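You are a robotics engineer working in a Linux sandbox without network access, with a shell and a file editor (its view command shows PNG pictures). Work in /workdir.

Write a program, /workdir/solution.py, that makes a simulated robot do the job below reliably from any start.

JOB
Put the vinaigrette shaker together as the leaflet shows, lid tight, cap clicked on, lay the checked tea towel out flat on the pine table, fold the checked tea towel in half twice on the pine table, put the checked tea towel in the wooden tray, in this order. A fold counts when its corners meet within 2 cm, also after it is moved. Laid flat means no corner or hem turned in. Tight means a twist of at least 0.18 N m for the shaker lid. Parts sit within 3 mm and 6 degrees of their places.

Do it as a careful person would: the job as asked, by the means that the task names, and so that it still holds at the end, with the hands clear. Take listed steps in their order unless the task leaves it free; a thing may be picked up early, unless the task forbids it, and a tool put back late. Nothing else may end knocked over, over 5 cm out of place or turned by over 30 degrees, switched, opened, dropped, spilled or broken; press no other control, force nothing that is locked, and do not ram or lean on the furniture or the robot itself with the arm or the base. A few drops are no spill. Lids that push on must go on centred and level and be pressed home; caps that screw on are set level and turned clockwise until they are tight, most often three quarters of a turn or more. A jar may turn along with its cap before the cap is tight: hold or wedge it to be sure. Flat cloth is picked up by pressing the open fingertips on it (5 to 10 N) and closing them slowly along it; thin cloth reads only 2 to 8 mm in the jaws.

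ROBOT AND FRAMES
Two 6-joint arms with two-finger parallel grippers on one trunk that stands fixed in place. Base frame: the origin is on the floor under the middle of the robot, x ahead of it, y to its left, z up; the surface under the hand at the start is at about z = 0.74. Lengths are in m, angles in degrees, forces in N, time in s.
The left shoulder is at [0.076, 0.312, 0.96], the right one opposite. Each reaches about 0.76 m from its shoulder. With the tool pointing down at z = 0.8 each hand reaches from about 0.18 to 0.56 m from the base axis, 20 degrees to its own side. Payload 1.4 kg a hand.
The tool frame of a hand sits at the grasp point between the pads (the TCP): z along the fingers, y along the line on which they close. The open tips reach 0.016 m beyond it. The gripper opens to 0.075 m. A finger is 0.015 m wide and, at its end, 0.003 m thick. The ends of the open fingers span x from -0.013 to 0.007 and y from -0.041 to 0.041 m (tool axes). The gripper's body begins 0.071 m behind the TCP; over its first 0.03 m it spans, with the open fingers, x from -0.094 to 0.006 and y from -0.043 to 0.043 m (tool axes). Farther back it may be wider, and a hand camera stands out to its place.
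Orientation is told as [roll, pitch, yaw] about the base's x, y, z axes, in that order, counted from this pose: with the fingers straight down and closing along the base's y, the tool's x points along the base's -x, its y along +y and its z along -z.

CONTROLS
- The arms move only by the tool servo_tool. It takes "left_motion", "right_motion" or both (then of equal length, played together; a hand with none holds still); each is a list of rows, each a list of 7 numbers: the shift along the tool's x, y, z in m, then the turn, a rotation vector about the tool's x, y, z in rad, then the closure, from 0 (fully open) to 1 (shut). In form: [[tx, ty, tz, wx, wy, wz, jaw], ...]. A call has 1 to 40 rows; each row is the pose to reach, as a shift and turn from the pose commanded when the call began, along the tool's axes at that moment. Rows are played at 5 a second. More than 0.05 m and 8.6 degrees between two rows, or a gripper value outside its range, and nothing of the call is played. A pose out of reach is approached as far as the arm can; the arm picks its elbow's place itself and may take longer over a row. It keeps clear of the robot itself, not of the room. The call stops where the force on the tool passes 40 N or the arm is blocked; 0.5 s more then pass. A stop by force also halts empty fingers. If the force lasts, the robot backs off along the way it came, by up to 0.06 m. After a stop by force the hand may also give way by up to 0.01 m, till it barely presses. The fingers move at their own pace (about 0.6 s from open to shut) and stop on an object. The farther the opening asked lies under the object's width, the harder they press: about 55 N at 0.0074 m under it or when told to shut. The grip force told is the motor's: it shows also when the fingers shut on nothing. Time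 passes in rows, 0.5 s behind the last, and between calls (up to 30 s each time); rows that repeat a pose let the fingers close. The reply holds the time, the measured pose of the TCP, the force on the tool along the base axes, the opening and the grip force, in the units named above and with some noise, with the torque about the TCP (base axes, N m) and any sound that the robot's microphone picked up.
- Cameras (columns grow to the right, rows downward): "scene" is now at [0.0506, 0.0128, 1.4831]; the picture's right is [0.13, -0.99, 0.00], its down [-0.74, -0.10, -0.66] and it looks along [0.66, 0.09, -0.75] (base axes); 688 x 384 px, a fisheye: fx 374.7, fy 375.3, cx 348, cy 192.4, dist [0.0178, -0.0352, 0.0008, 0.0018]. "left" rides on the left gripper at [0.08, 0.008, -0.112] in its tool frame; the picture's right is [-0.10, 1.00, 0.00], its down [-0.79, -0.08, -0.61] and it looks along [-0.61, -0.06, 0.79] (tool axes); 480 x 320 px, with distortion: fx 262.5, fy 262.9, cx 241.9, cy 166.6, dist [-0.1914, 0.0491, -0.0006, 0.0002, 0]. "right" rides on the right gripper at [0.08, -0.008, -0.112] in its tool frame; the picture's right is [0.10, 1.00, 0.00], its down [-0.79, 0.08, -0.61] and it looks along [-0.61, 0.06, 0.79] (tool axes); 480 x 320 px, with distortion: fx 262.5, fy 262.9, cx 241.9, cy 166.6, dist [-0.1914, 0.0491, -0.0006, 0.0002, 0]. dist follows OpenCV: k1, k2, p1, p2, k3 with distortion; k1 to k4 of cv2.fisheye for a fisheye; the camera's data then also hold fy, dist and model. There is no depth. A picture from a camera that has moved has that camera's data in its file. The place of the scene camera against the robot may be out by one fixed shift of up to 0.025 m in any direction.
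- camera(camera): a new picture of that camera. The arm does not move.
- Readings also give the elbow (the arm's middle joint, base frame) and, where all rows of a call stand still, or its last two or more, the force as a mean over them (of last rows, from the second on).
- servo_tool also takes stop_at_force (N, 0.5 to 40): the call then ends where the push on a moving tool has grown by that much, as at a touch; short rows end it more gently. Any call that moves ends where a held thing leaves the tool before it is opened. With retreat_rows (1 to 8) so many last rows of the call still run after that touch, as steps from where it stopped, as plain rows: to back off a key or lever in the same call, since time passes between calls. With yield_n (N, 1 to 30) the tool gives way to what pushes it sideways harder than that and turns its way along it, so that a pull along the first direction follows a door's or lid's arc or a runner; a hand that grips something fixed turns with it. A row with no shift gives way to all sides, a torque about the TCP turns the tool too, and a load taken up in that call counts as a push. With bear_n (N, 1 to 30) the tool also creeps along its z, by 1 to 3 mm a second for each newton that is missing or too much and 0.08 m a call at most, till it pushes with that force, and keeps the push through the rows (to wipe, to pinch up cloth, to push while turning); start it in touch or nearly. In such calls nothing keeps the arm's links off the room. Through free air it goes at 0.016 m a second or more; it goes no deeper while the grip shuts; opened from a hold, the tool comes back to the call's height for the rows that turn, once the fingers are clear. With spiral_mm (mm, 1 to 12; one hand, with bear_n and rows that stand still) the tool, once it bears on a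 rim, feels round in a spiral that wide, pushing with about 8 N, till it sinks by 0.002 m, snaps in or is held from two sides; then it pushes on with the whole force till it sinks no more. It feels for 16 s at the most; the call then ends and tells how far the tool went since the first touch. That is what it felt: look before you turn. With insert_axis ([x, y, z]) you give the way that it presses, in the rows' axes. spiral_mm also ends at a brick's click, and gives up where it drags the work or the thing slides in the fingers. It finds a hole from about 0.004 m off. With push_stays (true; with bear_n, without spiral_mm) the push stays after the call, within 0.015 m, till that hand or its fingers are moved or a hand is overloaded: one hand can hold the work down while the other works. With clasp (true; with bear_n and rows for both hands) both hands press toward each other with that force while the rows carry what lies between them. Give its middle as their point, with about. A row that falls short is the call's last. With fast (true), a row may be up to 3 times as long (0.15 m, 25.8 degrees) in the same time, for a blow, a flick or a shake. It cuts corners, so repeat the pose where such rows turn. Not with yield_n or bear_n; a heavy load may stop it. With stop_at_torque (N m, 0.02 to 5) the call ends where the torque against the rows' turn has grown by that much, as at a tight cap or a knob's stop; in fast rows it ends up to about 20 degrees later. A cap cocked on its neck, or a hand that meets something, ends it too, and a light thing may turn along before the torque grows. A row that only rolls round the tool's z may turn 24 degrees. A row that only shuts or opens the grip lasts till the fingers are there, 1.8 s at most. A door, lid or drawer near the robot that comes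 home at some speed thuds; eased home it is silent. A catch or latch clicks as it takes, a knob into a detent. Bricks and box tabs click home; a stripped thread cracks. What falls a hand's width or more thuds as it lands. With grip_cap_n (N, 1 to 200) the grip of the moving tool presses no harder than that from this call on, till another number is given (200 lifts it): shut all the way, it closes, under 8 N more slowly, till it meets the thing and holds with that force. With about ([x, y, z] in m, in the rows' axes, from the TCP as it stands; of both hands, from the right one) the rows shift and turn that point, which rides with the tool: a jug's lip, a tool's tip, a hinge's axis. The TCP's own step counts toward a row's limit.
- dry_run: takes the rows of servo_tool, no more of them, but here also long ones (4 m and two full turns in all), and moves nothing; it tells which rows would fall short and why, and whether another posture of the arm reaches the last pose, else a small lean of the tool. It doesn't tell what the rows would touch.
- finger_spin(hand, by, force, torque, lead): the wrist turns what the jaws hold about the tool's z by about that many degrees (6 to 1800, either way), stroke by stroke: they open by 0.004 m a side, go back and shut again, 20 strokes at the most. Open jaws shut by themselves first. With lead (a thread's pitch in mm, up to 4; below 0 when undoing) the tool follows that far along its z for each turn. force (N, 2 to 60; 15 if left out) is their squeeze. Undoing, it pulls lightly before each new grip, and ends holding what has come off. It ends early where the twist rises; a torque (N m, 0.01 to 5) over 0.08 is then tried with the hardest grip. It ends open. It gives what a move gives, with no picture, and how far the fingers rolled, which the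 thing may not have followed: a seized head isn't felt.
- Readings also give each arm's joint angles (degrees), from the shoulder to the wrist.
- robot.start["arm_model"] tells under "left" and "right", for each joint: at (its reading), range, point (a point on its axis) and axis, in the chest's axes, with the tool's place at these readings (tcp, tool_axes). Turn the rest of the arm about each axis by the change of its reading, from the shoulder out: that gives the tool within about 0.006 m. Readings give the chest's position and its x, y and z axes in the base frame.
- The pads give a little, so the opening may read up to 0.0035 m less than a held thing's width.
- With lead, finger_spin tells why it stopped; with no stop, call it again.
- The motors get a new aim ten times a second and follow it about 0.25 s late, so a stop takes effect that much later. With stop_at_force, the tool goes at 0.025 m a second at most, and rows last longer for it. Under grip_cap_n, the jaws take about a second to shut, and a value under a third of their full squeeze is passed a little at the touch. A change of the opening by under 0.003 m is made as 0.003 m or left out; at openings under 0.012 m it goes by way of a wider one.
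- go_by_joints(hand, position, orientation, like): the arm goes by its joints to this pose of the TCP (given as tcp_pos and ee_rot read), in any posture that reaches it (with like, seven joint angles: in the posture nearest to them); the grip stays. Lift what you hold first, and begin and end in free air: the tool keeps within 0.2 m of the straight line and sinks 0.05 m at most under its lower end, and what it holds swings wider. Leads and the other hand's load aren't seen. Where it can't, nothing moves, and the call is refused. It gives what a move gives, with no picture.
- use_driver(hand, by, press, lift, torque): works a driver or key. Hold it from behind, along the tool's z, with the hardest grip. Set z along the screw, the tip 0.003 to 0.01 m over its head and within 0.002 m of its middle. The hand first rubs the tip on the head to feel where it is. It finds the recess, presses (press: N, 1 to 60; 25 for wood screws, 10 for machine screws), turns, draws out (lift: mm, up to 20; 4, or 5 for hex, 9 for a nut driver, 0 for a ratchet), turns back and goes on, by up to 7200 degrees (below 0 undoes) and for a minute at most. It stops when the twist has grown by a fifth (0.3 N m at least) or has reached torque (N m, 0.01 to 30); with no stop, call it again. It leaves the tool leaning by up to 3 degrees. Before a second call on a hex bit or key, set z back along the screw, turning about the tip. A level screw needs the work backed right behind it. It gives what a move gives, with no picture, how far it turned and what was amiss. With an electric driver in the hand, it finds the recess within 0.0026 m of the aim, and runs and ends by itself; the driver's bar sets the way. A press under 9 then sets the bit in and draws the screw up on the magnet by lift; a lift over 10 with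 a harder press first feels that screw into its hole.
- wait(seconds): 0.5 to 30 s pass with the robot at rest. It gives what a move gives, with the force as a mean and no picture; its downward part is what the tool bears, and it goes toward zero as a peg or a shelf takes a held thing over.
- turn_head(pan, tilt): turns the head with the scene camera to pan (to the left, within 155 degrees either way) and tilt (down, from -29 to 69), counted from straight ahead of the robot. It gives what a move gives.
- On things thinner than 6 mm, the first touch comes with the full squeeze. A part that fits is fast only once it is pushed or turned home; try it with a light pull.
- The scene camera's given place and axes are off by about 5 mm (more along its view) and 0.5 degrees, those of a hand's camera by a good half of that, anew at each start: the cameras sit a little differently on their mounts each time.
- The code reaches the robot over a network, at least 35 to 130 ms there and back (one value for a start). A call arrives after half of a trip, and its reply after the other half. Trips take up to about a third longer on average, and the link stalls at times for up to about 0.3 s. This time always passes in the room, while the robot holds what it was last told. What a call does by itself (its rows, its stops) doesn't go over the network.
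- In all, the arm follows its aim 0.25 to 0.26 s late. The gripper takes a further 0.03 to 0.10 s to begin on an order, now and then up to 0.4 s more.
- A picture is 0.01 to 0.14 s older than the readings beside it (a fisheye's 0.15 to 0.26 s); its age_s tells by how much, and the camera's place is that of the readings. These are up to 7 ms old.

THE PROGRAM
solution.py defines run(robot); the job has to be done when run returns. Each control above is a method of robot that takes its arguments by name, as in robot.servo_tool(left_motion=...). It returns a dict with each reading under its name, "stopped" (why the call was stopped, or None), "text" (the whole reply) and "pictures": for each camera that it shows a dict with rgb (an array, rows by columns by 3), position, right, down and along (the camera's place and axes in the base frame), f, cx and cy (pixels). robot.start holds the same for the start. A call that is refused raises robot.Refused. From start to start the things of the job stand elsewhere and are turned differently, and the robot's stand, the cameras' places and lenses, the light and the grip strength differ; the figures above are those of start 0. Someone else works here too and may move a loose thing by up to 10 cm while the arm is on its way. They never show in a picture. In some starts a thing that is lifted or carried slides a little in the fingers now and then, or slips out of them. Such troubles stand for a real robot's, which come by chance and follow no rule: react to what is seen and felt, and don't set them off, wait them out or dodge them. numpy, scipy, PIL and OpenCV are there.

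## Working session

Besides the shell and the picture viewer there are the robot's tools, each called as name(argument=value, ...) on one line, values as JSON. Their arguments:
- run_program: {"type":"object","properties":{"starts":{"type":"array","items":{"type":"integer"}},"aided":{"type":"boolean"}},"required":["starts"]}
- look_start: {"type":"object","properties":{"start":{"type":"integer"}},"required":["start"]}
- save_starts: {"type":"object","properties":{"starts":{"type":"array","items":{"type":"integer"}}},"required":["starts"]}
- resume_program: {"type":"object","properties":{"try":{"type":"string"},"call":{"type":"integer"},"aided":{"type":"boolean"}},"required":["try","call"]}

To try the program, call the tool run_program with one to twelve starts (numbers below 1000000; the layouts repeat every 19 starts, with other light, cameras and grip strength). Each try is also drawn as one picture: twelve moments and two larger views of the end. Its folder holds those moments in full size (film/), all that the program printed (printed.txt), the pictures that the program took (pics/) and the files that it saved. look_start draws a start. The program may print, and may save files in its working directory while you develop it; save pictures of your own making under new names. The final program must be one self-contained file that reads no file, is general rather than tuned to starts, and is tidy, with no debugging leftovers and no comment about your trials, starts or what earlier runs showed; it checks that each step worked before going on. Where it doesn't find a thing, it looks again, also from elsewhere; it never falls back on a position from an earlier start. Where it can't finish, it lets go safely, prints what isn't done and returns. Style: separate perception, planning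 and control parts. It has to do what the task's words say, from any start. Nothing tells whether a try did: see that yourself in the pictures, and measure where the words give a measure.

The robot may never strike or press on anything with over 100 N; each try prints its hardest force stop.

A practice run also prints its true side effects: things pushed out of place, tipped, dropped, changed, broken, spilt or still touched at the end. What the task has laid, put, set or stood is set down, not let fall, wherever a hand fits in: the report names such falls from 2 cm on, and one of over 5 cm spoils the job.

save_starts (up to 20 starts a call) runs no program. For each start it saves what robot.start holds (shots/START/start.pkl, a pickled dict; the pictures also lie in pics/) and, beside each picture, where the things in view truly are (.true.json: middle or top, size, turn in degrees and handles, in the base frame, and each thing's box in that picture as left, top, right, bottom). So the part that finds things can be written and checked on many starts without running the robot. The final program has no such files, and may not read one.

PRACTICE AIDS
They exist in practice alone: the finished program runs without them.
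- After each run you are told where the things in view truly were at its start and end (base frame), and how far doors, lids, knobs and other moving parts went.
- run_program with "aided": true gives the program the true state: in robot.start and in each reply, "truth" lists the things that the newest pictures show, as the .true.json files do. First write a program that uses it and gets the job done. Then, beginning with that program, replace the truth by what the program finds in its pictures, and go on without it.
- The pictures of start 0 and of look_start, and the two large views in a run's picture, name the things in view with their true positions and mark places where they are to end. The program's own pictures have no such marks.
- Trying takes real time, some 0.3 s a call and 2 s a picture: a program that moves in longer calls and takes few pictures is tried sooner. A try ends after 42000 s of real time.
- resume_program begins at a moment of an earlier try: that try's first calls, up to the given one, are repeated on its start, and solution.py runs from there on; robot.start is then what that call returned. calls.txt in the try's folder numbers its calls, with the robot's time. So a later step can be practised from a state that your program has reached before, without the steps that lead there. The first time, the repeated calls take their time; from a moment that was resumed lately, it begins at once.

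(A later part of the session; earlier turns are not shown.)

```bash
cd /workdir/dev; cat src/32_cloth_planning.py src/64_stow.py src/70_run.py
```

```text
TIPS = vec(-0.001, 0, 0.016)
USUAL_TOWEL, NEAREST_HEM = (0.35, 0.49), 0.235
PRESS_DEPTH = 0.025


def plan_spread(layout):
    """Where the towel is to lie, with a long hem toward the robot: off the tray, and off the board if it can be."""
    options, paper = [], cKDTree(WORKTOP.points(0)[layout.leaflet][:, :2])
    tray, board = (slab.outline(0.02)[0] for slab in (layout.tray, layout.board))
    for y, yaw in itertools.product(np.arange(-0.25, 0.1, 0.005), range(-6, 7, 2)):
        spread = Slab(vec(NEAREST_HEM + USUAL_TOWEL[0] / 2, y), yaw, USUAL_TOWEL)
        wants = (3 * (0.03 - spread.distance(tray).min()), 0.025 - spread.distance(board).min(),
                 0.06 - paper.query(spread.outline(0.03)[0])[0].min())
        options.append((np.square(np.maximum(wants, 0)).sum() + (yaw / 300) ** 2 + (y / 30) ** 2, spread))
    return best(options)


def plan_clearing(layout, board, shaker):
    """Where the board is to wait, so that the towel has room between it and the tray."""
    lack = 0.025 - plan_spread(layout).distance(board.outline(0.02)[0]).min()
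    return replace(board, centre=board.centre + (0, max(min(lack, board.distance(shaker.middle) - 0.06), 0)))


def room_beyond(layout, spread):
    """How far from the middle of its place, away from the robot, the towel may hang without touching the leaflet."""
    paper = (WORKTOP.points(0)[layout.leaflet][:, :2] - spread.centre) @ spread.axes.T
    ahead = paper[abs(paper[:, 1]) < spread.size[1] / 2 + 0.02, 0]
    return min(ahead.min(initial=1.0) - 0.015, 0.615 - spread.centre[0])


def lane(layout):
    """Between which values of y the pine is bare, from the tray to the board."""
    return layout.tray.corners()[:, 1].max(), layout.board.corners()[:, 1].min()


def tips_at(point, axes):
    """The tool's pose in which the fingertips stand on a point."""
    return Pose(point - axes @ TIPS + UP * 0.007 * abs(axes[2, 0]), axes)


def yaw_of(pose):
    """The yaw that a tool would have if it were swung to point down."""
    return bearing(-(rotation_between(pose.R[:, 2], -UP) @ pose.R[:, 0]))


def lean_of(pose):
    return unit(at_height(pose.R[:, 2], 0)) * angle_between(pose.R[:, 2], -UP)


@dataclass
class Station:
    """Where a hand that carries cloth is to have its fingertips, and its yaw.

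    `lean` is the level vector, in degrees, along which it would like to point its fingers.
    """
    point: np.ndarray
    yaw: float
    lean: np.ndarray

    def toward(self, other, share):
        return Station(*(a + (b - a) * share for a, b in zip(vars(self).values(), vars(other).values())))

    @property
    def fingers(self):
        return rotation(np.cross(self.lean, UP)) @ -UP


UPRIGHT = np.zeros(3)


def station_of(arm):
    """The station of an arm's target. The yaw is counted on from the arm's outward bearing."""
    pose, out = arm.target, arm.outward(arm.target.p)
    return Station(pose.to_base(TIPS), out + wrap(yaw_of(pose) - out), lean_of(pose))


@dataclass
class Grip:
    """How a hand took the cloth: its station, the bearing from there into the cloth, and how high the table read."""
    taken: Station
    inward: float
    sag: float

    def station(self, point, inward, lean=UPRIGHT):
        """The station at a point in which the cloth leaves the fingers as it did, but at the bearing `inward`."""
        turn = wrap(inward - self.inward)
        return Station(point + UP * self.sag, self.taken.yaw + turn, rotation(UP * turn) @ self.taken.lean + lean)


def subdivided(ways):
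    """The ways, {arm: [Station]}, from where the arms are and in short steps that they take together."""
    ways = {arm: [station_of(arm)] + way for arm, way in ways.items()}
    counts = np.max([[math.ceil(max(norm(b.point - a.point) / 0.04, abs(b.yaw - a.yaw) / 15, 0.5))
                      for a, b in zip(way, way[1:])] for way in ways.values()], axis=0)
    return {arm: [a.toward(b, k / count) for a, b, count in zip(way, way[1:], counts) for k in range(1, count + 1)]
            for arm, way in ways.items()}


def strain(arm, q, station):
    """How much an arm's joint angles miss a Station and crowd the robot's trunk, as residuals."""
    pose = arm.chain.true_pose(q, arm.errors)
    body, wrist = pose.to_base(BODY_CORNERS), pose.to_base(Chain.WRIST) - arm.chain.base
    return vec((pose.to_base(TIPS) - station.point) / 0.0002, wrap(yaw_of(pose) - station.yaw) / 2,
               (pose.R[:, 2] - station.fingers) / 0.4,
               np.maximum(vec(0.06, 0.035) - wrist @ heading(q[0]), 0) / (0.004, 0.0004),
               np.maximum(10 - np.minimum(q - Chain.LOW, Chain.HIGH - q), 0) / 1.5,
               np.maximum(0.012 - body_gaps(arm.chain.balls(q)), 0) / 0.002,
               np.maximum(0.012 - np.minimum(platform_gaps(body), body[:, 2] - TABLE - TRAY_HEIGHT), 0) / 0.002)


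def crowding(postures):
    """How much the arms crowd each other at {arm: joint angles}, as residuals."""
    return np.maximum(0.036 - arm_gaps(postures), 0) / 0.004


def plan_postures(postures, stations):
    """From both arms' {arm: joint angles} to those for {arm: Station}.

    The hands lean as far as reach and the room between them call for.
    """
    own_strain = remembered(lambda arm, q: strain(arm, q, stations[arm]))
    low, high = np.tile(Chain.LOW + 2, len(stations)), np.tile(Chain.HIGH - 2, len(stations))
    start = np.clip(vec(*map(postures.get, stations)), low + 0.1, high - 0.1)

    def unpacked(joints):
        return {**postures, **dict(zip(stations, joints.reshape(-1, 6)))}

    def residuals(joints):
        both = unpacked(joints)
        return vec(*(own_strain(arm, both[arm]) for arm in stations), crowding(both), (joints - start) / 40)

    return unpacked(least_squares(residuals, start, bounds=(low, high), x_scale=10, ftol=1e-3, max_nfev=25).x)


def plan_carry(arms, ways):
    """The poses along {arm: [Station]}."""
    tracks, routes, postures = subdivided(ways), {arm: [] for arm in ways}, {arm: arm.goal for arm in arms}
    for stations in zip(*tracks.values()):
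        postures = plan_postures(postures, dict(zip(tracks, stations)))
        for arm, station in zip(tracks, stations):
            routes[arm].append(arm.chain.true_pose(postures[arm], arm.errors))
            if norm(routes[arm][-1].to_base(TIPS) - station.point) > 0.03:
                raise Trouble(f"the {arm.name} arm does not reach {np.round(station.point, 2)}")
    return routes


def footing(layout, point, margin=0.008):
    """The point on the table, or on the board where that lies within a margin."""
    return at_height(point, TABLE + BOARD_HEIGHT * (layout.board.distance(point) < margin))


def plan_pinch(arms, arm, point, yaws, room, gap):
    """A pose with both fingertips level on a point, at one of the yaws, a list of (cost, yaw); or None."""
    options, point = [], footing(room.layout, point)
    for (cost, yaw), pitch in itertools.product(yaws, (0, 8, -8, 16, -16, 24, -24, 32, -32, 40, -40)):
        pose = tips_at(point, tool_axes(yaw, pitch))
        cost += abs(pitch) / 24 + (pitch / 24) ** 2 + awkwardness(arm, pose, room, gap, sink=PRESS_DEPTH)
        if cost < math.inf:
            spare = min(arm_gap(arms, {arm: each}) for each in (pose, pose.raised(0.04)))
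            options.append((cost + 8 * max(1 - spare / 0.04, 0) if spare > 0.005 else math.inf, pose))
    return best(options)


def astride(corner, facing=None):
    """The yaws at which the fingers stand on either side of a corner; by choice with the camera
    over the cloth if `facing` is true, and on the other side if it is false."""
    inward = bearing(corner.inward)
    return [(abs(turn) / 12 + 6 * (facing is not None and facing != (side == 180)), inward + side + turn)
            for side in (0, 180) for turn in (0, 15, -15, 30, -30, 45, -45)]


def first_corners(cloth):
    """Where to take a heap, in the order of how likely each place is one of the towel's own corners."""
    if not len(cloth.contour):
        return []
    corners = sorted(cloth.corners, key=lambda corner: (not corner.sound, corner.angle > 105, abs(corner.angle - 90) if corner.sound else -corner.tip[0]))
    tips = [replace(tip, inward=heading(way + 180)) for way in (0, -90, 90, 180) if (tip := cloth.tip_toward(heading(way)))]
    lies_ahead = np.ptp(cloth.contour[:, 0]) > np.ptp(cloth.contour[:, 1])
    return [corner for corner in corners if corner.sound] + tips[:int(lies_ahead)] + corners + tips


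def upper_half(cloth, left, right):
    """Which half lies on top when the towel trails toward the robot, doubled between corners at these two points.

    It is the one whose stripes show in the middle: 1 if its corner lies to the left, -1 to the right, 0 if unsure.
    """
    way = bearing(left - right)
    checks = (cloth.checks - (left + right)[:2] / 2) @ np.array([heading(way)[:2], heading(way + 90)[:2]]).T
    checks = checks[(abs(checks[:, 0]) < 0.13) & (checks[:, 1] < 0.08)]
    pairs = cKDTree(checks).query_pairs(1.3 * CHECK, output_type="ndarray")
    slants = np.angle((checks[pairs[:, 1]] - checks[pairs[:, 0]]) @ (1, 1j), deg=True) % 180
    families = [slants[abs(slants - middle) < 30] for middle in (45, 135)]
    if min(map(len, families)) < 4:
        return 0
    skew = 180 - sum(map(np.median, families))
    trace("upper", skew)  #DBG
    return int(np.sign(skew)) if abs(skew) > 4 else 0


def third_corner(cloth, held, upper):
    """The corner of the upper half when the towel is doubled between two hands at {arm: point}.

    Returns the arm that a short hem joins to it, and the corner; None if it does not show.
    """
    options, span = [], norm(np.subtract(*held.values()))
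    for corner, (arm, other) in itertools.product(cloth.corners, itertools.permutations(held)):
        if arm.side != -upper and min(span - 0.18, 0.38) < norm(corner.tip - held[other]) < 0.49 and 0.18 < norm(corner.tip - held[arm]) < 0.36:
            run = len(cloth.run_to(corner).points)
            trace("third", arm.name, round(corner.angle), corner.sound, run, near_truth(corner.tip, 0.03))  #DBG
            options.append((-run if run >= (4 if upper else 15) else math.inf, (arm, corner)))
    return best(options)


def plan_landing(arms, arm, station, onward, room):
    """The station, leant so that both fingertips stand level on the table and can go on by a shift."""
    pose = plan_pinch(arms, arm, station.point + onward, [(abs(turn) / 8, station.yaw + turn) for turn in (0, 15, -15, 30, -30)], room, 0.05)
    if pose is None:
        return station
    return Station(station.point, station.yaw + wrap(yaw_of(pose) - station.yaw), lean_of(pose))


def plan_setting_down(layout, stations):
    """The ways on which hands at {arm: Station} draw a towel to the middle of the bare pine."""
    middle, points = np.mean(lane(layout)), [station.point for station in stations.values()]
    half = min(norm(points[0] - points[-1]) / 2, 0.2)
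    asides = (half, half) if len(points) > 1 else (-0.08, 0.1)
    return {arm: [replace(station, point=at_height(station.point, max(station.point[2], TABLE + 0.12)))]
            + [Station(vec(x, middle + arm.side * aside, TABLE + height), np.clip(station.yaw, -70, 70), UPRIGHT)
               for x, aside, height in zip((0.34, 0.46), asides, (0.3, 0.08))] for arm, station in stations.items()}


@dataclass
class Ridge:
    """Where a hand gathers a sheet along its edge: at a spot counted from the middle, and `inset` in from there at the
    bearing `inward` from the sheet's axis. The fingers point `pitch` degrees, give or take `leeway`, into the cloth."""
    spot: np.ndarray
    inward: float
    inset: float = 0.012
    pitch: float = 0
    leeway: float = 22


def plan_ridge(arm, point, inward, room, gap, pitch, leeway):
    """A pose that gathers the cloth along a hem, with the fingers pointing about `pitch` into the cloth; or None."""
    for turns in ((0,), (5, -5), (10, -10)):
        poses = [(lean * side, tips_at(footing(room.layout, point), tool_axes(inward + turn + 90 - 90 * side, lean)))
                 for turn, side, lean in itertools.product(turns, (1, -1), range(-42, 43, 3))]
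        if choice := best((((lean - pitch) / leeway) ** 2 + 0.5 * awkwardness(arm, pose, room, gap, sink=PRESS_DEPTH), pose)
                          for lean, pose in poses):
            return choice
    return None


def hovering(arm, pose):
    """The pose over another from which the hand's camera has a good view of what lies about the fingertips' place."""
    averted = max(-pose.R[2, 0], 0)
    swung = pose.turned(rotation(pose.R[:, 1] * 24 * averted), pose.to_base(Chain.WRIST)).shifted(vec(0, 0.04 * averted * arm.side, 0))
    return overhead(arm, swung, pose.p[2] + 0.065)


def plan_look(arm, point, inward, room):
    """A pose in which the hand's camera is right over a corner of the cloth, by choice with its gripper off the bearing `inward`."""
    options = []
    for yaw, pitch, height in itertools.product(range(-180, 180, 15), (26, 20, 14), (0.21, 0.24)):
        axes = tool_axes(yaw, -pitch)
        pose = Pose(point + rotation(axes[:, 1] * (pitch - 26)) @ UP * height - axes @ arm.mount.p, axes)
        options.append((awkwardness(arm, pose, room, WIDEST) - pitch / 12 + height / 0.05 - min(abs(wrap(yaw - inward)), 90) / 45, pose))
    if best(options) is None:
        raise Trouble("the towel's corners are out of reach")
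    return best(options)


def any_yaw(arm, point):
    return [(abs(turn) / 45, arm.outward(point) + turn) for turn in range(-90, 91, 15)]


def plan_stroke(arms, arm, corner, room, gap):
    """The poses of fingertips that start on the cloth and turn a raised corner outward and down; or None."""
    for last in (0.012, 0.02):
        end = corner.tip + corner.inward * last
        if pose := plan_pinch(arms, arm, end, any_yaw(arm, end), room, gap):
            arc = (0.06, 0), (0.058, 0.005), (0.046, 0.006), (0.037, 0.014), (0.027, 0.018), (last + 0.005, 0.014), (last, 0.007), (last, 0)
            return [pose.shifted(footing(room.layout, corner.tip + corner.inward * inside, 0.02 if height else 0.008)
                                 - footing(room.layout, end) + UP * height) for inside, height in arc]
    return None


def plan_slide(arms, start, goal, thickness, room):
    """Slides a flat thing from one Slab to another with shut fingers. Returns the arm and its poses.

    The fingers press on the line along which the table's friction acts, so that the thing turns without being twisted.
    """
    turn, size = wrap(goal.yaw - start.yaw) + 1e-6, vec(start.size)
    shift = (goal.centre - start.centre + 1e-5) @ (1, 1j) / (np.exp(1j * math.radians(turn)) - 1)
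    moves = [(shift * (np.exp(1j * math.radians(angle)) - 1), angle) for angle in np.linspace(0, turn, 7)]
    slabs = [Slab(start.centre + (move.real, move.imag), start.yaw + angle, size) for move, angle in moves]
    course = start.axes @ (-shift.imag, shift.real) * math.radians(turn)
    spots = np.array(list(itertools.product(np.linspace(-1, 1, 7), repeat=2))) * (size / 2 - 0.028)
    costs = abs(cross2(spots, unit(course)) - (0.27 * norm(size)) ** 2 * math.radians(turn) / norm(course)) / 0.015 - spots @ unit(course) / 0.04
    arm, options = arms[int(start.centre[1] < 0.15)], []
    for index, pitch, swing in itertools.product(np.argsort(costs)[:16], (0, 14, 28), (0, 40, -40, 80, -80)):
        poses = [tips_at(point, tool_axes(swing + slab.yaw - slabs[3].yaw, pitch, arm.outward(point)))
                 for slab in slabs for point in [slab.at(*spots[index], TABLE + thickness)]]
        cost = max(awkwardness(arm, pose, room, 0.008, sink=PRESS_DEPTH) for pose in poses[::3])
        options.append((cost + costs[index] + pitch / 14, poses))
    if best(options) is None:
        raise Trouble("there is no way to slide it there")
    return arm, best(options)


def giving_way(holder, other, poses):
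    """The pose in which a hand keeps its fingertips where they are and leaves the other arm room for its poses."""
    station, postures = station_of(holder), [other.joints_for(pose) for pose in poses]
    fit = least_squares(lambda q: vec(*(vec(strain(holder, q, station), crowding({holder: q, other: each})) for each in postures)),
                        np.clip(holder.goal, Chain.LOW + 2.1, Chain.HIGH - 2.1), bounds=(Chain.LOW + 2, Chain.HIGH - 2),
                        x_scale=10, ftol=1e-3, max_nfev=40)
    return holder.chain.true_pose(fit.x, holder.errors)


def rolled(pose, angle):
    """The pose, tipped about its fingertips so that one finger comes down and the other goes up."""
    return pose.turned(rotation(unit(np.cross(pose.R[:, 1], UP)) * angle), pose.to_base(TIPS))


def draping(height, tension):
    """How far short of its end a hand is that holds cloth at this height, with the weight of `tension` pulling it back."""
    hanging = math.sqrt(height * height + 2 * height * tension)
    return hanging - tension * math.asinh(hanging / tension)


def lowering(drop, top, drag=0.028):
    """The (distance from the end, height) stations, from the height `top` down, of hands that lay out cloth of the length `drop`.

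    They go `drag` farther than the cloth is long, so that it stays taut.
    """
    return [(-drag * math.sqrt(height / drop) - draping(height, 0.4 * (drop - height)), height)
            for height in np.arange(top, 0.025, -0.025)] + [(0, 0.008)]


def laying(drop, run_in, doubt):
    """The same after a glide over `run_in`, through the heights at which the hem may touch, so that the table draws it out."""
    glide = [(-run_in, doubt + 0.03), (-run_in, doubt), (-0.1 * run_in, -doubt)]
    glide = [(ahead - drop, drop + height) for ahead, height in glide]
    return glide + [(max(ahead, glide[-1][0]), height) for ahead, height in lowering(drop, drop - doubt - 0.03)]


def scooping(point, yaw, gap):
    """The pose of a right hand that reaches under a hem which runs at the bearing `yaw`, with its lower fingertip on a point.

    The fingers slant along the hem, which keeps the hand's camera off the robot.
    """
    axes = tool_axes(yaw, 45, yaw + 90) @ rotation(vec(0, 18, 0))
    return Pose(point - axes @ (TIPS - vec(0, gap / 2 + 0.002, 0)), axes)


def laying_half(rise):
    """The (distance, height, slope) stations of an edge while half of the cloth that hangs from it is laid down."""
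    return [(-0.035, 0.347, 90), (0.01, 0.323, 90), (0.12, 0.275, 90), (0.245, 0.175 + rise / 2, 90), (0.2, 0.171 + rise / 2, 90)]


def folding_over(rise, end):
    """The (distance from the lower edge, height, slope) stations of an edge that is laid back over cloth that lies.

    The more they `rise`, the longer the upper half gets.
    """
    return [(0.2, 0.165 + rise, 90), (0.11, 0.124 + rise, 72), (0.056, 0.068 + rise / 2, 32), (end, 0.016, 0), (end - 0.002, 0.009, 0)]


class Slider(ClothHandler):
    """Slides flat things over the table."""

    def slide(self, start, goal, thickness=0.0):
        """Presses on a flat thing and slides it from one Slab to another. The hand aims beyond that, as it trails under the friction."""
        goal = replace(goal, centre=goal.centre + 0.009 * unit(goal.centre - start.centre))
        arm, poses = plan_slide(self.rig.arms, start, goal, thickness, self.room)
        self.rig.follow({arm: [overhead(arm, poses[0]), poses[0].raised(0.025)]}, gap=0.008)
        self.press({arm: poses[0]}, 8)
        for first in (1, 3, 5):
            push = arm.load + UP * np.clip(0.6 * (arm.force[2] - 7), -3, 3)
            self.rig.follow({arm: [pose.raised(0.004) for pose in poses[first:first + 2]]}, pace=0.012, push={arm: push}, free=False)
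            trace("slid", arm.force, mm(arm.pose.p - arm.target.p)); spy("sliding"); trace("sl", fold_truth(start.yaw + wrap(goal.yaw - start.yaw) * (first + 1) / 6))  #DBG
        self.rig.relax(arm)
        self.release(arm, gap=0.008)
        park(self.rig, arm)

    def move_board(self, goal, within):
        """Slides the board till it lies within so much of a Slab."""
        for last in (False, False, False, True):
            board = find_board(self.rig.look())
            if board is None:
                raise Trouble("the board is not to be seen")
            self.layout.arrange(board, self.layout.tray)
            turn = wrap(goal.yaw - board.yaw, 180)
            trace("board", mm(board.centre - goal.centre), round(turn), level=0)  #DBG
            if norm(board.centre - goal.centre) < within and abs(turn) < 15:
                return
            if last:
                raise Trouble("the board does not slide into place")
            self.slide(board, replace(goal, yaw=board.yaw + turn), BOARD_HEIGHT)


class Stower(Slider):
    """Moves the folded towel into the tray without letting it hang. The sheet's axis runs from its corners to its crease."""

    ROOM, NEAREST, BITE, LIFT = 0.12, 0.295, 0.02, 0.05

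    @staticmethod
    def scoop(sheet):
        """The pose from which a finger slides under the middle of the crease."""
        return scooping(sheet.at(sheet.size[0] / 2 - 0.01, 0) + heading(sheet.yaw + 25) * 0.025, sheet.yaw + 90, 0.04)

    def square_up(self, sheet):
        """Brings the towel to lie beside the tray, with its crease toward it. It is turned on a wide arc, so that it is never pushed."""
        self.layout.follow_tray(self.rig.look())
        right, tray = self.rig.right, self.layout.tray
        for room in self.ROOM + np.arange(0, 0.06, 0.01):
            x, y, _ = tray.at(0, TRAY_SIZE[1] / 2 + room + sheet.half(0))
            place = Slab(vec(max(x, self.NEAREST), y), tray.yaw - 90, QUARTERED)
            if right.margin(self.scoop(place)) > 22:
                break
        for leeway in (1, 1, 1, 1.3, 1.6, 2):
            now, reached = Slab(sheet.at(0, 0)[:2], sheet.yaw, QUARTERED), right.margin(self.scoop(sheet)) > 7
            trace("square", mm(now.centre - place.centre), round(place.yaw - now.yaw), fold_truth(sheet.yaw))  #DBG
            if max(abs(place.yaw - now.yaw) / 9, norm(place.centre - now.centre) / 0.022) < leeway and reached:
                return sheet
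            self.slide(now, replace(place, centre=vec(self.NEAREST, y)) if abs(place.yaw - now.yaw) > 55 else place)
            sheet = self.measure(0.25 * now.yaw + 0.75 * place.yaw)
        raise Trouble("the folded towel does not slide into place")

    def take_crease(self, sheet):
        """Slides a finger under the middle of the crease and shuts the hand. Tells whether it holds all four layers."""
        right, way, start = self.rig.right, heading(sheet.yaw + 205), self.scoop(sheet)
        self.rig.travel(right, start.raised(0.04), hold=0)
        sag = self.press_on({right: start}, 0.04, 4.5, 0.005)[right]
        spy("edge", right)  #DBG
        for step, push in ((0, 0.8 * way - 2 * UP), (0.03, 1.5 * (way - UP))):
            self.rig.straight({right: right.pose.shifted(way * step)}, pace=0.005, least=2, push={right: push}, free=False, stop_at_force=15)
        spy("under", right); trace("under", mm((start.p - right.pose.p) @ heading(sheet.yaw) - 0.013), fold_truth(sheet.yaw), mm(C().mean(0)))  #DBG
        self.rig.straight({right: right.pose.raised(0.003)}, least=2, free=False)
        self.work_jaws({right: right.target.shifted(-right.target.R[:, 1] * 0.01)}, 0, rows=4)
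        self.grips[right] = Grip(station_of(right), sheet.yaw + 180, sag)
        spy("shut", right); trace("shut", right.opening, fold_truth(sheet.yaw), level=0)  #DBG
        return right.opening > 0.002

    def leave_crease(self):
        right = self.rig.right
        self.grips.clear()
        self.work_jaws({right: right.target}, 0.022, rows=4)
        self.rig.straight({right: reachable(right, right.target.backed(0.035))}, pace=0.006, hold=0)
        self.release(right, gap=0.022)
        park(self.rig, right)

    def draw_in(self):
        """Draws the towel low over the tray's wall."""
        right, tray, wall = self.rig.right, self.layout.tray, TRAY_SIZE[1] / 2
        way = [(wall + self.ROOM - 0.01, 0.028), (wall + 0.07, self.LIFT), (wall, self.LIFT), (0.05, self.LIFT), (0, 0.9 * self.LIFT),
               (self.BITE + 0.02 - wall, 0.03)]
        self.carry({right: [self.grips[right].station(tray.at(0.005, across, TABLE + height), tray.yaw + 90, heading(tray.yaw - 90) * 10)
                            for across, height in way]}, 0.01)

    def stow(self, sheet):
        for _ in range(3):
            sheet = self.square_up(sheet)
            mark(f"turned{ncall()}", self)  #DBG
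            if self.take_crease(sheet):
                break
            self.leave_crease()
            sheet = Sheet(self.survey(), sheet.yaw)
        else:
            raise Trouble("the folded towel is not to be taken by its crease")
        self.draw_in()
        self.leave_crease()
        sheet = self.checked(self.layout.tray.yaw - 90, QUARTERED, "the folds have come apart on the way into the tray")
        trace("in tray", mm(self.layout.tray.distance(sheet.cloth.contour).max()), level=0)  #DBG
        if self.layout.tray.distance(sheet.cloth.contour).max() > 0.008:
            raise Untidy("the towel hangs over the tray's wall")
        self.check_corners(sheet, "the corners have parted on the way into the tray")


def repeated(rig, step, recover, tries):
    """Does a step, and after a setback recovers and begins it again."""
    while tries and rig.has_time(-700):
        try:
            return step()
        except SETBACKS as trouble:
            report(trouble)
            recover()
            tries -= 1
    raise GaveUp("a step keeps failing")


def towel_stages(rig, layout, parts):
    """Lays out, folds and stows the towel, all over again if a fold turns out untidy."""
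    slider, aside = Slider(rig, layout, parts.values()), plan_clearing(layout, layout.board, parts[SHAKER])
    for attempt in itertools.count():
        yield STAGES[1]
        with contextlib.suppress(GaveUp):
            repeated(rig, lambda: slider.move_board(aside, 0.04 if attempt else 0.015), slider.free_hands, 1)
        sheet = Spreader(rig, layout, parts.values()).spread(anew=attempt > 0)
        first, second, stower = (kind(rig, layout, parts.values(), sheet.phase) for kind in (FirstFold, SecondFold, Stower))
        set_layers()  #DBG
        trace("flat", round(rig.time), terse(mm(C()[:, 2] - TABLE), *sides()[1:8:2]), level=0)  #DBG
        with contextlib.suppress(*SETBACKS):
            yield STAGES[2]
            sheet = second.persist(second.fold, first.persist(first.fold, sheet, OPEN), HALVED)
            yield STAGES[3]
            stower.persist(stower.stow, sheet, QUARTERED)
            break


def stages(rig):
    """Does the job, and yields the name of each stage as it is begun."""
    yield STAGES[0]
    layout, views = repeated(rig, lambda: calibrate(rig), lambda: withdraw(rig), 3)
    shaker = ShakerJob(rig, layout, views)
    PARTS[0] = shaker.parts  #DBG
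    for step in shaker.steps():
        checkpoint(step.__name__, rig, (layout, shaker.parts))  #DBG
        repeated(rig, step, shaker.free_hands, 12)
    withdraw(rig)
    rig.look(); trace("shaker", round(rig.time), truths("lid", "cap"), level=0); shaker.parts.setdefault(SHAKER, standing(SHAKER, vec(0.4, 0.6, TABLE)))  #DBG
    slider, home = Slider(rig, layout, shaker.parts.values()), layout.board
    yield from towel_stages(rig, layout, shaker.parts)
    yield STAGES[4]
    repeated(rig, lambda: slider.move_board(home, 0.02), slider.free_hands, 3)


STAGES = ("put the shaker together", "lay the towel out flat", "fold the towel twice", "put the towel in the tray",
          "slide the board back to its place")


def run(robot):
    rig, stage = Rig(robot), STAGES[0]
    try:
        for stage in stages(rig):
            print(f"Next: {stage}.")
    except GaveUp as reason:
        print(f"Stopped, as {reason}. Not done: {'; '.join(STAGES[STAGES.index(stage):])}.")
    else:
        print("The job is done.")
    finally:
        withdraw(rig)
```

```bash
cd /workdir/dev; sed -n 255,325p src/60_towel.py; cat z6.py; ls /workdir/runs | tail -14
```

```text
@dataclass
class Manner:
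    """How hanging cloth is brought down on the table.

    As its hem touches, the hands are `lower` and `ahead` of a plain laying, turned out by `flare` and tipped back by
    `lean`. They keep it taut with `pull` and move at `pace`.
    """
    lower: float = 0
    ahead: float = 0
    flare: float = 0
    lean: float = 0
    pull: float = 3
    pace: float = 0.045


class Spreader(ClothHandler):
    """Opens the towel out and lays it flat, with a long hem toward the robot.

    `side` tells in which direction the hands go as they lay cloth down, or which long hem is meant.
    """

    AWAY, BACK = 1, -1
    INSET, PULL, TRAILING = 0.02, 3, 45
    DROP, GATHERED = USUAL_TOWEL[0] - 0.032, 0.046
    MANNERS = {AWAY: (Manner(flare=30), Manner(lower=0.025, ahead=0.05), Manner(flare=30, lean=25, pace=0.028)),
               BACK: (Manner(lower=0.02, ahead=0.05, lean=-25, pull=5), Manner(ahead=0.05, lean=25),
                      Manner(lower=0.025, flare=30, lean=-25, pull=5), Manner(ahead=0.05, flare=-35, lean=-25, pace=0.012))}

    def __init__(self, rig, layout, parts):
        super().__init__(rig, layout, parts)
        self.place = plan_spread(layout)
        self.depths = 0.17, self.place.centre[0] + room_beyond(layout, self.place)

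    @staticmethod
    def gap_for(corner, misses=0):
        return (0.042 if corner.sound else 0.052) + 0.01 * misses

    def corner_pose(self, arm, corner, facing, misses=0):
        """The pose astride a corner, as near to its tip as the hand can get; or None."""
        poses = (plan_pinch(self.rig.arms, arm, corner.tip + corner.inward * (self.INSET + 0.008 * misses + deeper),
                            astride(corner, facing), self.room, self.gap_for(corner, misses)) for deeper in (0, 0.012, 0.025))
        return next(filter(None, poses), None)

    def take_corners(self, corners, facing, misses=0):
        """Pinches {arm: Corner}, after a close look at each. A hand that misses tries again, farther in."""
        poses = {arm: self.corner_pose(arm, corner, facing, misses) for arm, corner in corners.items()}
        if None in poses.values():
            raise Trouble("a corner of the towel is out of reach")
        self.hover(poses)
        for arm, corner in corners.items():
            cloth = self.glance(arm, corner.tip)
            seen = cloth.corner_near(corner, 0.025) or cloth.corner_toward(-corner.inward, corner.tip, 0.07)
            trace("corner", arm.name, round(corner.angle), corner.sound, seen and (round(seen.angle), mm(seen.tip - corner.tip), near_truth(seen.tip)))  #DBG
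            if seen is None:
                raise Trouble("the towel is not where it was")
            corners = {**corners, arm: replace(corner, tip=seen.tip, inward=seen.inward if seen.angle < 110 else corner.inward)}
            poses[arm] = self.corner_pose(arm, corners[arm], facing, misses) or poses[arm]
        gap = max(self.gap_for(corner, misses) for corner in corners.values())
        sags = self.press_on(poses, gap, 10 + misses)
        self.level([arm for arm in corners if corners[arm].sound or misses], gap)
        try:
            self.pinch({arm: bearing(corner.inward) for arm, corner in corners.items()}, sags)
        except Dropped:
            if misses == 2:
                raise
            missed = {arm: corner for arm, corner in corners.items() if arm.opening < self.EMPTY}
            self.release(*missed)
            self.take_corners(missed, facing, misses + 1)

real_run=run; _repeated=repeated; _print=print; FAILED=[]
def print(s,*a):
    if str(s)[0] in '[r' or str(s).startswith(('Stopped','It may','The job')): _print(s,*a)
def repeated(rig,step,recover,tries):
    if tries<6: return _repeated(rig,step,recover,tries)
    try:
        if not FAILED: _repeated(rig,step,recover,6)
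    except Exception: FAILED.append(1); trace('SHAKER FAILED',traceback.format_exc()[-250:],level=0); withdraw(rig)
def body(robot): real_run(robot)
Rig.PATIENCE=9000; _call=Rig.call; OVER=[]
def call(s,name,**a):
    if s.time>1740 and not OVER: OVER.append(1); raise GaveUp('time')
    return _call(s,name,**a)
Rig.call=call
_judge=ClothHandler.judge
ClothHandler.judge=lambda s,f,c: _judge(s,f/(1.6 if 'second' in c else 1),c)
140_start246
140_start248
141_start231
141_start234
141_start236
141_start239
141_start241
141_start243
141_start247
141_start249
141_start251
141_start256
141_start265
141_start267
```

```bash
cd /workdir; grep -E "third|upper|shown|stretched|trailed|landed|pass|hem " runs/141_start241/trace.txt | cut -c1-260 | head -70
```

```text
[300] trailed 1 (array([ 0.382, -0.12 ,  0.74 ]), 180, {1: [-48, -6, 6]}, 421)
[303] trailed 0.8947 (array([ 0.409, -0.046,  0.74 ]), 83, {}, 420)
[322] stretched 0.3947 0.5347 0.5243 4.03 open 0.15 top 1.127 [ 0.264 -0.081  0.834] [0.265 0.279 1.056] [0.264 0.132 0.936] [ 0.294 -0.2    1.078]
[325] shown 1 [(90, np.True_, 269, {0: [2, 0, 6]})]
[325] upper 6.815
[328] shown -1 [(97, False, 235, {0: [-16, -2, 1]})]
[328] third right 97 False 1 {0: [-16, -2, 1]}
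[331] shown 1 [(89, np.True_, 270, {0: [3, 0, 3]})]
[331] upper 8.677
[353] trailed 1 (array([ 0.392, -0.172,  0.74 ]), 180, {1: [8, 3, 1]}, 381)
[356] trailed 0.8099 (array([0.363, 0.13 , 0.74 ]), 56, {2: [1, -3, 9]}, 526)
[376] stretched 0.4935 0.6535 0.6359 3.76 open 0.12 top 1.108 [ 0.276 -0.301  1.089] [0.293 0.117 0.86 ] [0.281 0.363 1.105] [ 0.275 -0.05   0.862]
[379] shown 1 [(106, False, 422, {1: [17, 11, 1]}), (123, False, 281, {3: [4, 9, 13]})]
[379] upper 11.22
[379] third left 106 False 1 {1: [17, 11, 1]}
[382] shown -1 [(117, False, 282, {3: [-5, 7, 1]}), (92, np.True_, 426, {1: [-10, 6, 14]})]
[382] third right 117 False 1 {3: [-5, 7, 1]}
[385] shown 1 [(128, False, 439, {1: [16, -4, 1]}), (112, False, 290, {3: [2, 4, 13]})]
[385] upper 12.94
[385] third left 128 False 2 {1: [16, -4, 1]}
[404] trailed 1 (array([ 0.343, -0.053,  0.74 ]), 48, {2: [-2, 4, 7]}, 478)
[428] stretched 0.4376 0.6376 0.6264 3.72 open 0.12 top 1.105 [ 0.272 -0.29   1.097] [0.302 0.131 0.884] [0.283 0.37  1.104] [ 0.279 -0.047  0.869]
[431] shown 1 [(92, False, 436, {1: [22, 7, 1]}), (108, False, 281, {3: [2, 5, 14]})]
[431] upper 17.05
[431] third left 92 False 2 {1: [22, 7, 1]}
[434] shown -1 [(113, False, 269, {3: [-7, 7, 1]}), (95, np.True_, 433, {1: [-14, 5, 15]})]
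[434] third right 113 False 1 {3: [-7, 7, 1]}
[437] shown 1 [(118, False, 442, {1: [14, -5, 1]}), (101, np.True_, 283, {3: [5, 0, 13]})]
[437] upper 17.45
[437] third left 118 False 1 {1: [14, -5, 1]}
[456] trailed 1 (array([ 0.35 , -0.031,  0.74 ]), 39, {2: [-6, 2, 13]}, 495)
[480] stretched 0.4483 0.6283 0.6183 3.27 open 0.13 top 1.116 [ 0.275 -0.289  1.092] [0.303 0.135 0.896] [0.282 0.366 1.11 ] [ 0.282 -0.043  0.862]
[483] shown 1 [(111, False, 290, {3: [3, 6, 15]})]
[483] upper 18.99
[486] shown -1 [(121, False, 279, {3: [-5, 8, 1]}), (103, np.True_, 436, {1: [-13, 5, 15]})]
[486] third right 121 False 1 {3: [-5, 8, 1]}
[489] shown 1 [(107, False, 291, {3: [3, 3, 13]})]
[489] upper 18.66
[509] trailed 1 (array([ 0.42 , -0.054,  0.74 ]), 47, {2: [-2, 2, 19]}, 474)
[530] stretched 0.4337 0.6137 0.6074 3.005 open 0.13 top 1.116 [ 0.274 -0.281  1.094] [0.3   0.146 0.883] [0.276 0.364 1.116] [ 0.277 -0.053  0.864]
[533] shown 1 [(102, False, 277, {3: [3, 3, 14]})]
[533] upper 19.18
[536] shown -1 [(102, np.True_, 273, {3: [-2, 1, 1]}), (106, np.True_, 444, {1: [-13, -3, 16]})]
[536] third right 102 True 12 {3: [-2, 1, 1]}
[558] stretched 0.3838 0.4638 0.4476 4.24 open 0.11 top 1.131 [ 0.265 -0.199  0.787] [0.291 0.259 0.854] [0.262 0.287 1.131] [ 0.268 -0.205  1.121]
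[562] landed [[229, -208, 8], [293, 261, 1], [566, 283, 29], [563, -198, 26]] tuck 9 1 0 0 30 0 3 0.045
[572] hem 1 True 497 490 87 [(68, {2: [11, 2, 9]}), (102, {3: [3, -1, 1]})]
[611] pass 1 blunt 45
[616] stretched 0.4222 0.4622 0.4475 4.585 open 0.1 top 1.133 [ 0.262 -0.178  0.787] [0.258 0.266 0.855] [0.281 0.264 1.099] [ 0.261 -0.197  1.113]
[620] landed [[236, -199, 6], [296, 265, 11], [564, 269, 1], [558, -195, 21]] tuck 23 1 0 0 30 0 3 0.045
[624] landed [[238, -197, 6], [306, 263, 11], [562, 267, 2], [560, -199, 19]] tuck 25 1 0.025 0.05 0 0 3 0.045
[628] landed [[237, -199, 6], [304, 258, 11], [564, 270, 1], [560, -199, 21]] tuck 26 1 0 0 30 25 3 0.028
[637] hem -1 True 506 501 82 [(117, {1: [-5, -36, 11]}), (94, {0: [1, 1, 8]})]
[664] pass -1 blunt 45
[669] stretched 0.433 0.473 0.4448 4.01 open 0.09 top 1.151 [ 0.533 -0.194  1.112] [0.549 0.258 1.117] [0.556 0.284 0.841] [ 0.574 -0.198  0.849]
[673] landed [[237, -198, 21], [250, 257, 23], [486, 305, 1], [519, -177, 1]] tuck 23 -1 0.02 0.05 0 -25 5 0.045
[677] landed [[244, -199, 18], [255, 255, 23], [442, 294, 1], [517, -184, 1]] tuck 47 -1 0 0.05 0 25 3 0.045
[681] landed [[236, -199, 20], [250, 257, 23], [517, 322, 1], [566, -170, 1]] tuck 1000 -1 0.025 0 30 -25 5 0.045
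[686] landed [[236, -200, 24], [249, 257, 23], [497, 309, 2], [524, -179, 1]] tuck 44 -1 0 0.05 -35 -25 3 0.012
[695] hem 1 False 494 482 95 [(104, {2: [5, 6, 2]}), (102, {3: [-3, -1, 1]})]
[707] pass 1 astride 45
[712] stretched 0.4239 0.4639 0.4544 3.495 open 0.11 top 1.123 [ 0.214 -0.203  0.781] [0.27  0.251 0.813] [0.275 0.281 1.123] [ 0.269 -0.206  1.116]
[716] landed [[228, -222, 6], [261, 246, 6], [565, 273, 27], [563, -203, 21]] tuck 20 1 0 0 30 0 3 0.045
[720] landed [[230, -221, 6], [265, 248, 7], [569, 273, 27], [566, -203, 22]] tuck 21 1 0.025 0.05 0 0 3 0.045
[724] landed [[230, -223, 6], [262, 244, 8], [566, 273, 27], [567, -202, 22]] tuck 21 1 0 0 30 25 3 0.028
```

```bash
cd /workdir/dev; cat q.py | head -40; timeout 120 python3 q.py 3 1.0 141_start241:322-386:s
```

```text
"""q.py cols scale RUN:from-to[:kinds] ..."""
from env import *
from v9 import mark
ims=[]
for a in sys.argv[3:]:
    r,rg,*k=a.split(':'); L=load_log(r); lo,hi=map(int,rg.split('-'))
    for v in L['views']:
        if lo<=v.call<=hi and (not k or ('s' if v.fisheye else 'h') in k[0]):
            im=mark(v); im=cv2.resize(im[60:380,110:590],(480,320)) if v.fisheye else im.copy()
            cv2.putText(im,f"{r[9:]}:{v.call}",(4,20),0,0.7,(255,255,0),2); ims.append(im)
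print(len(ims)); show(ims[:36],int(sys.argv[1]),float(sys.argv[2]))
11
```

View /workdir/view/a.png

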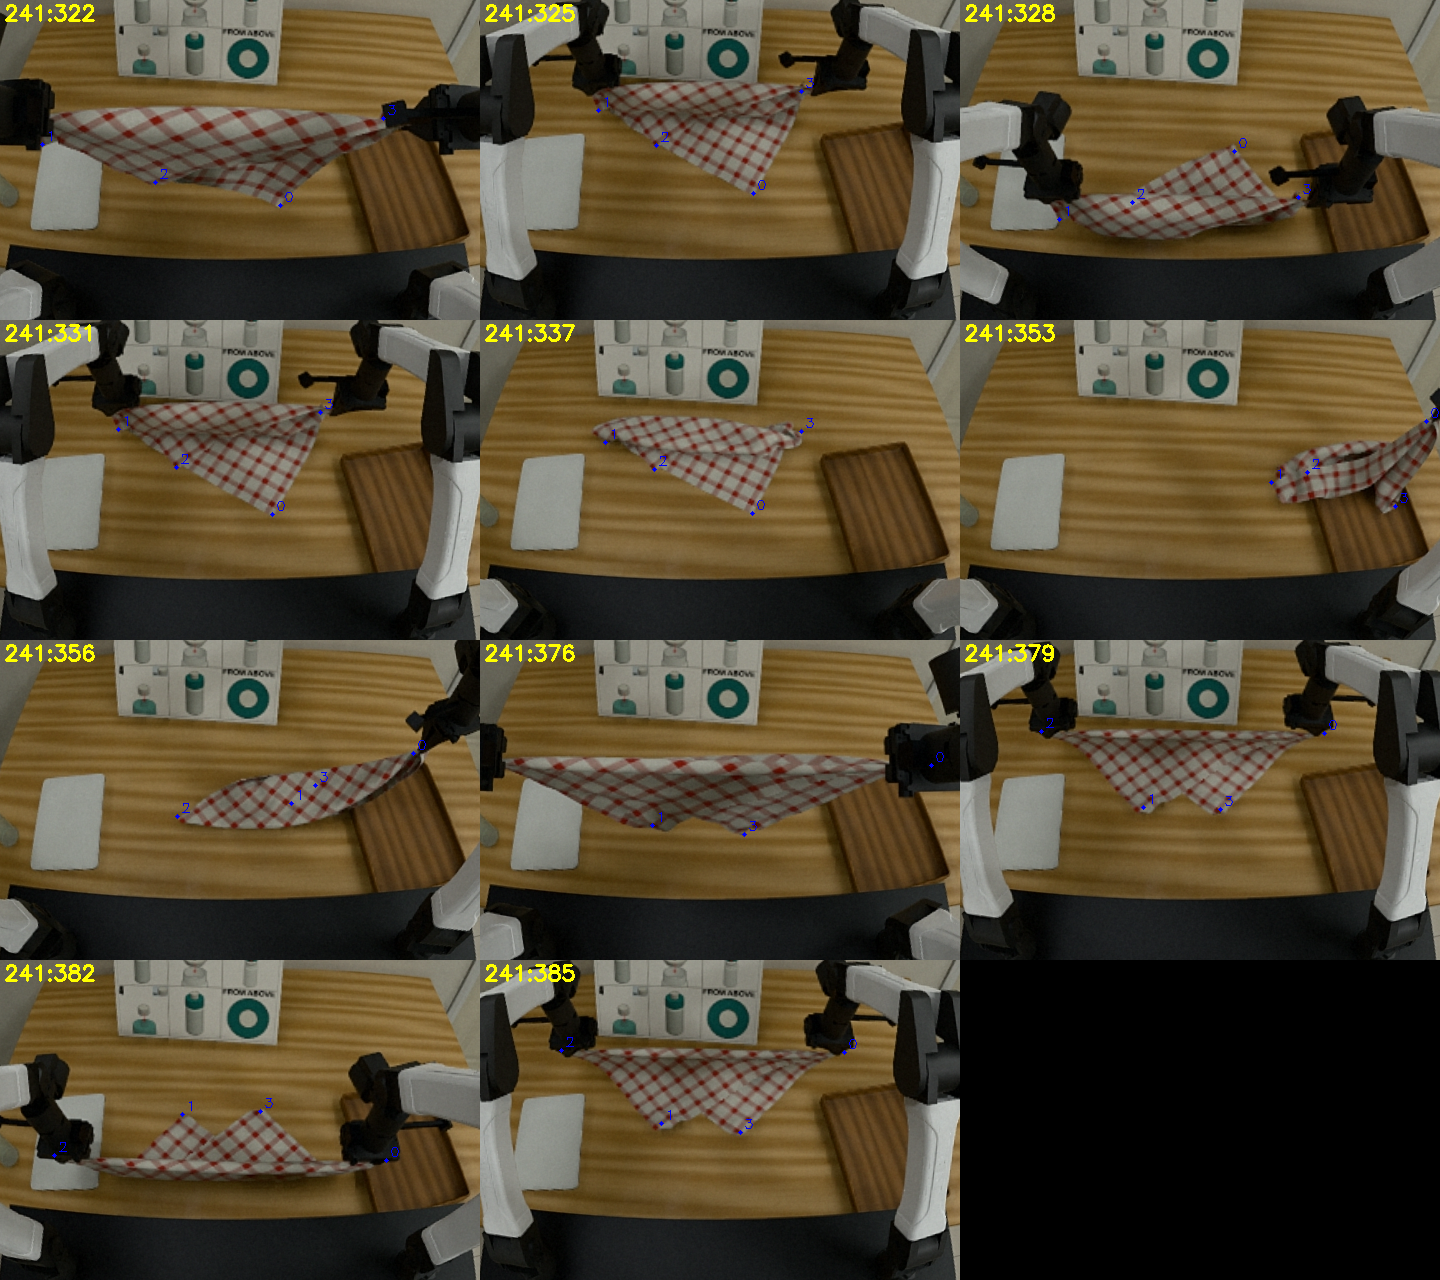

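save_starts(starts=[0])

```text
shots/0: start.pkl, pics/000_scene.true.json, pics/000_right.true.json, pics/000_left.true.json
```

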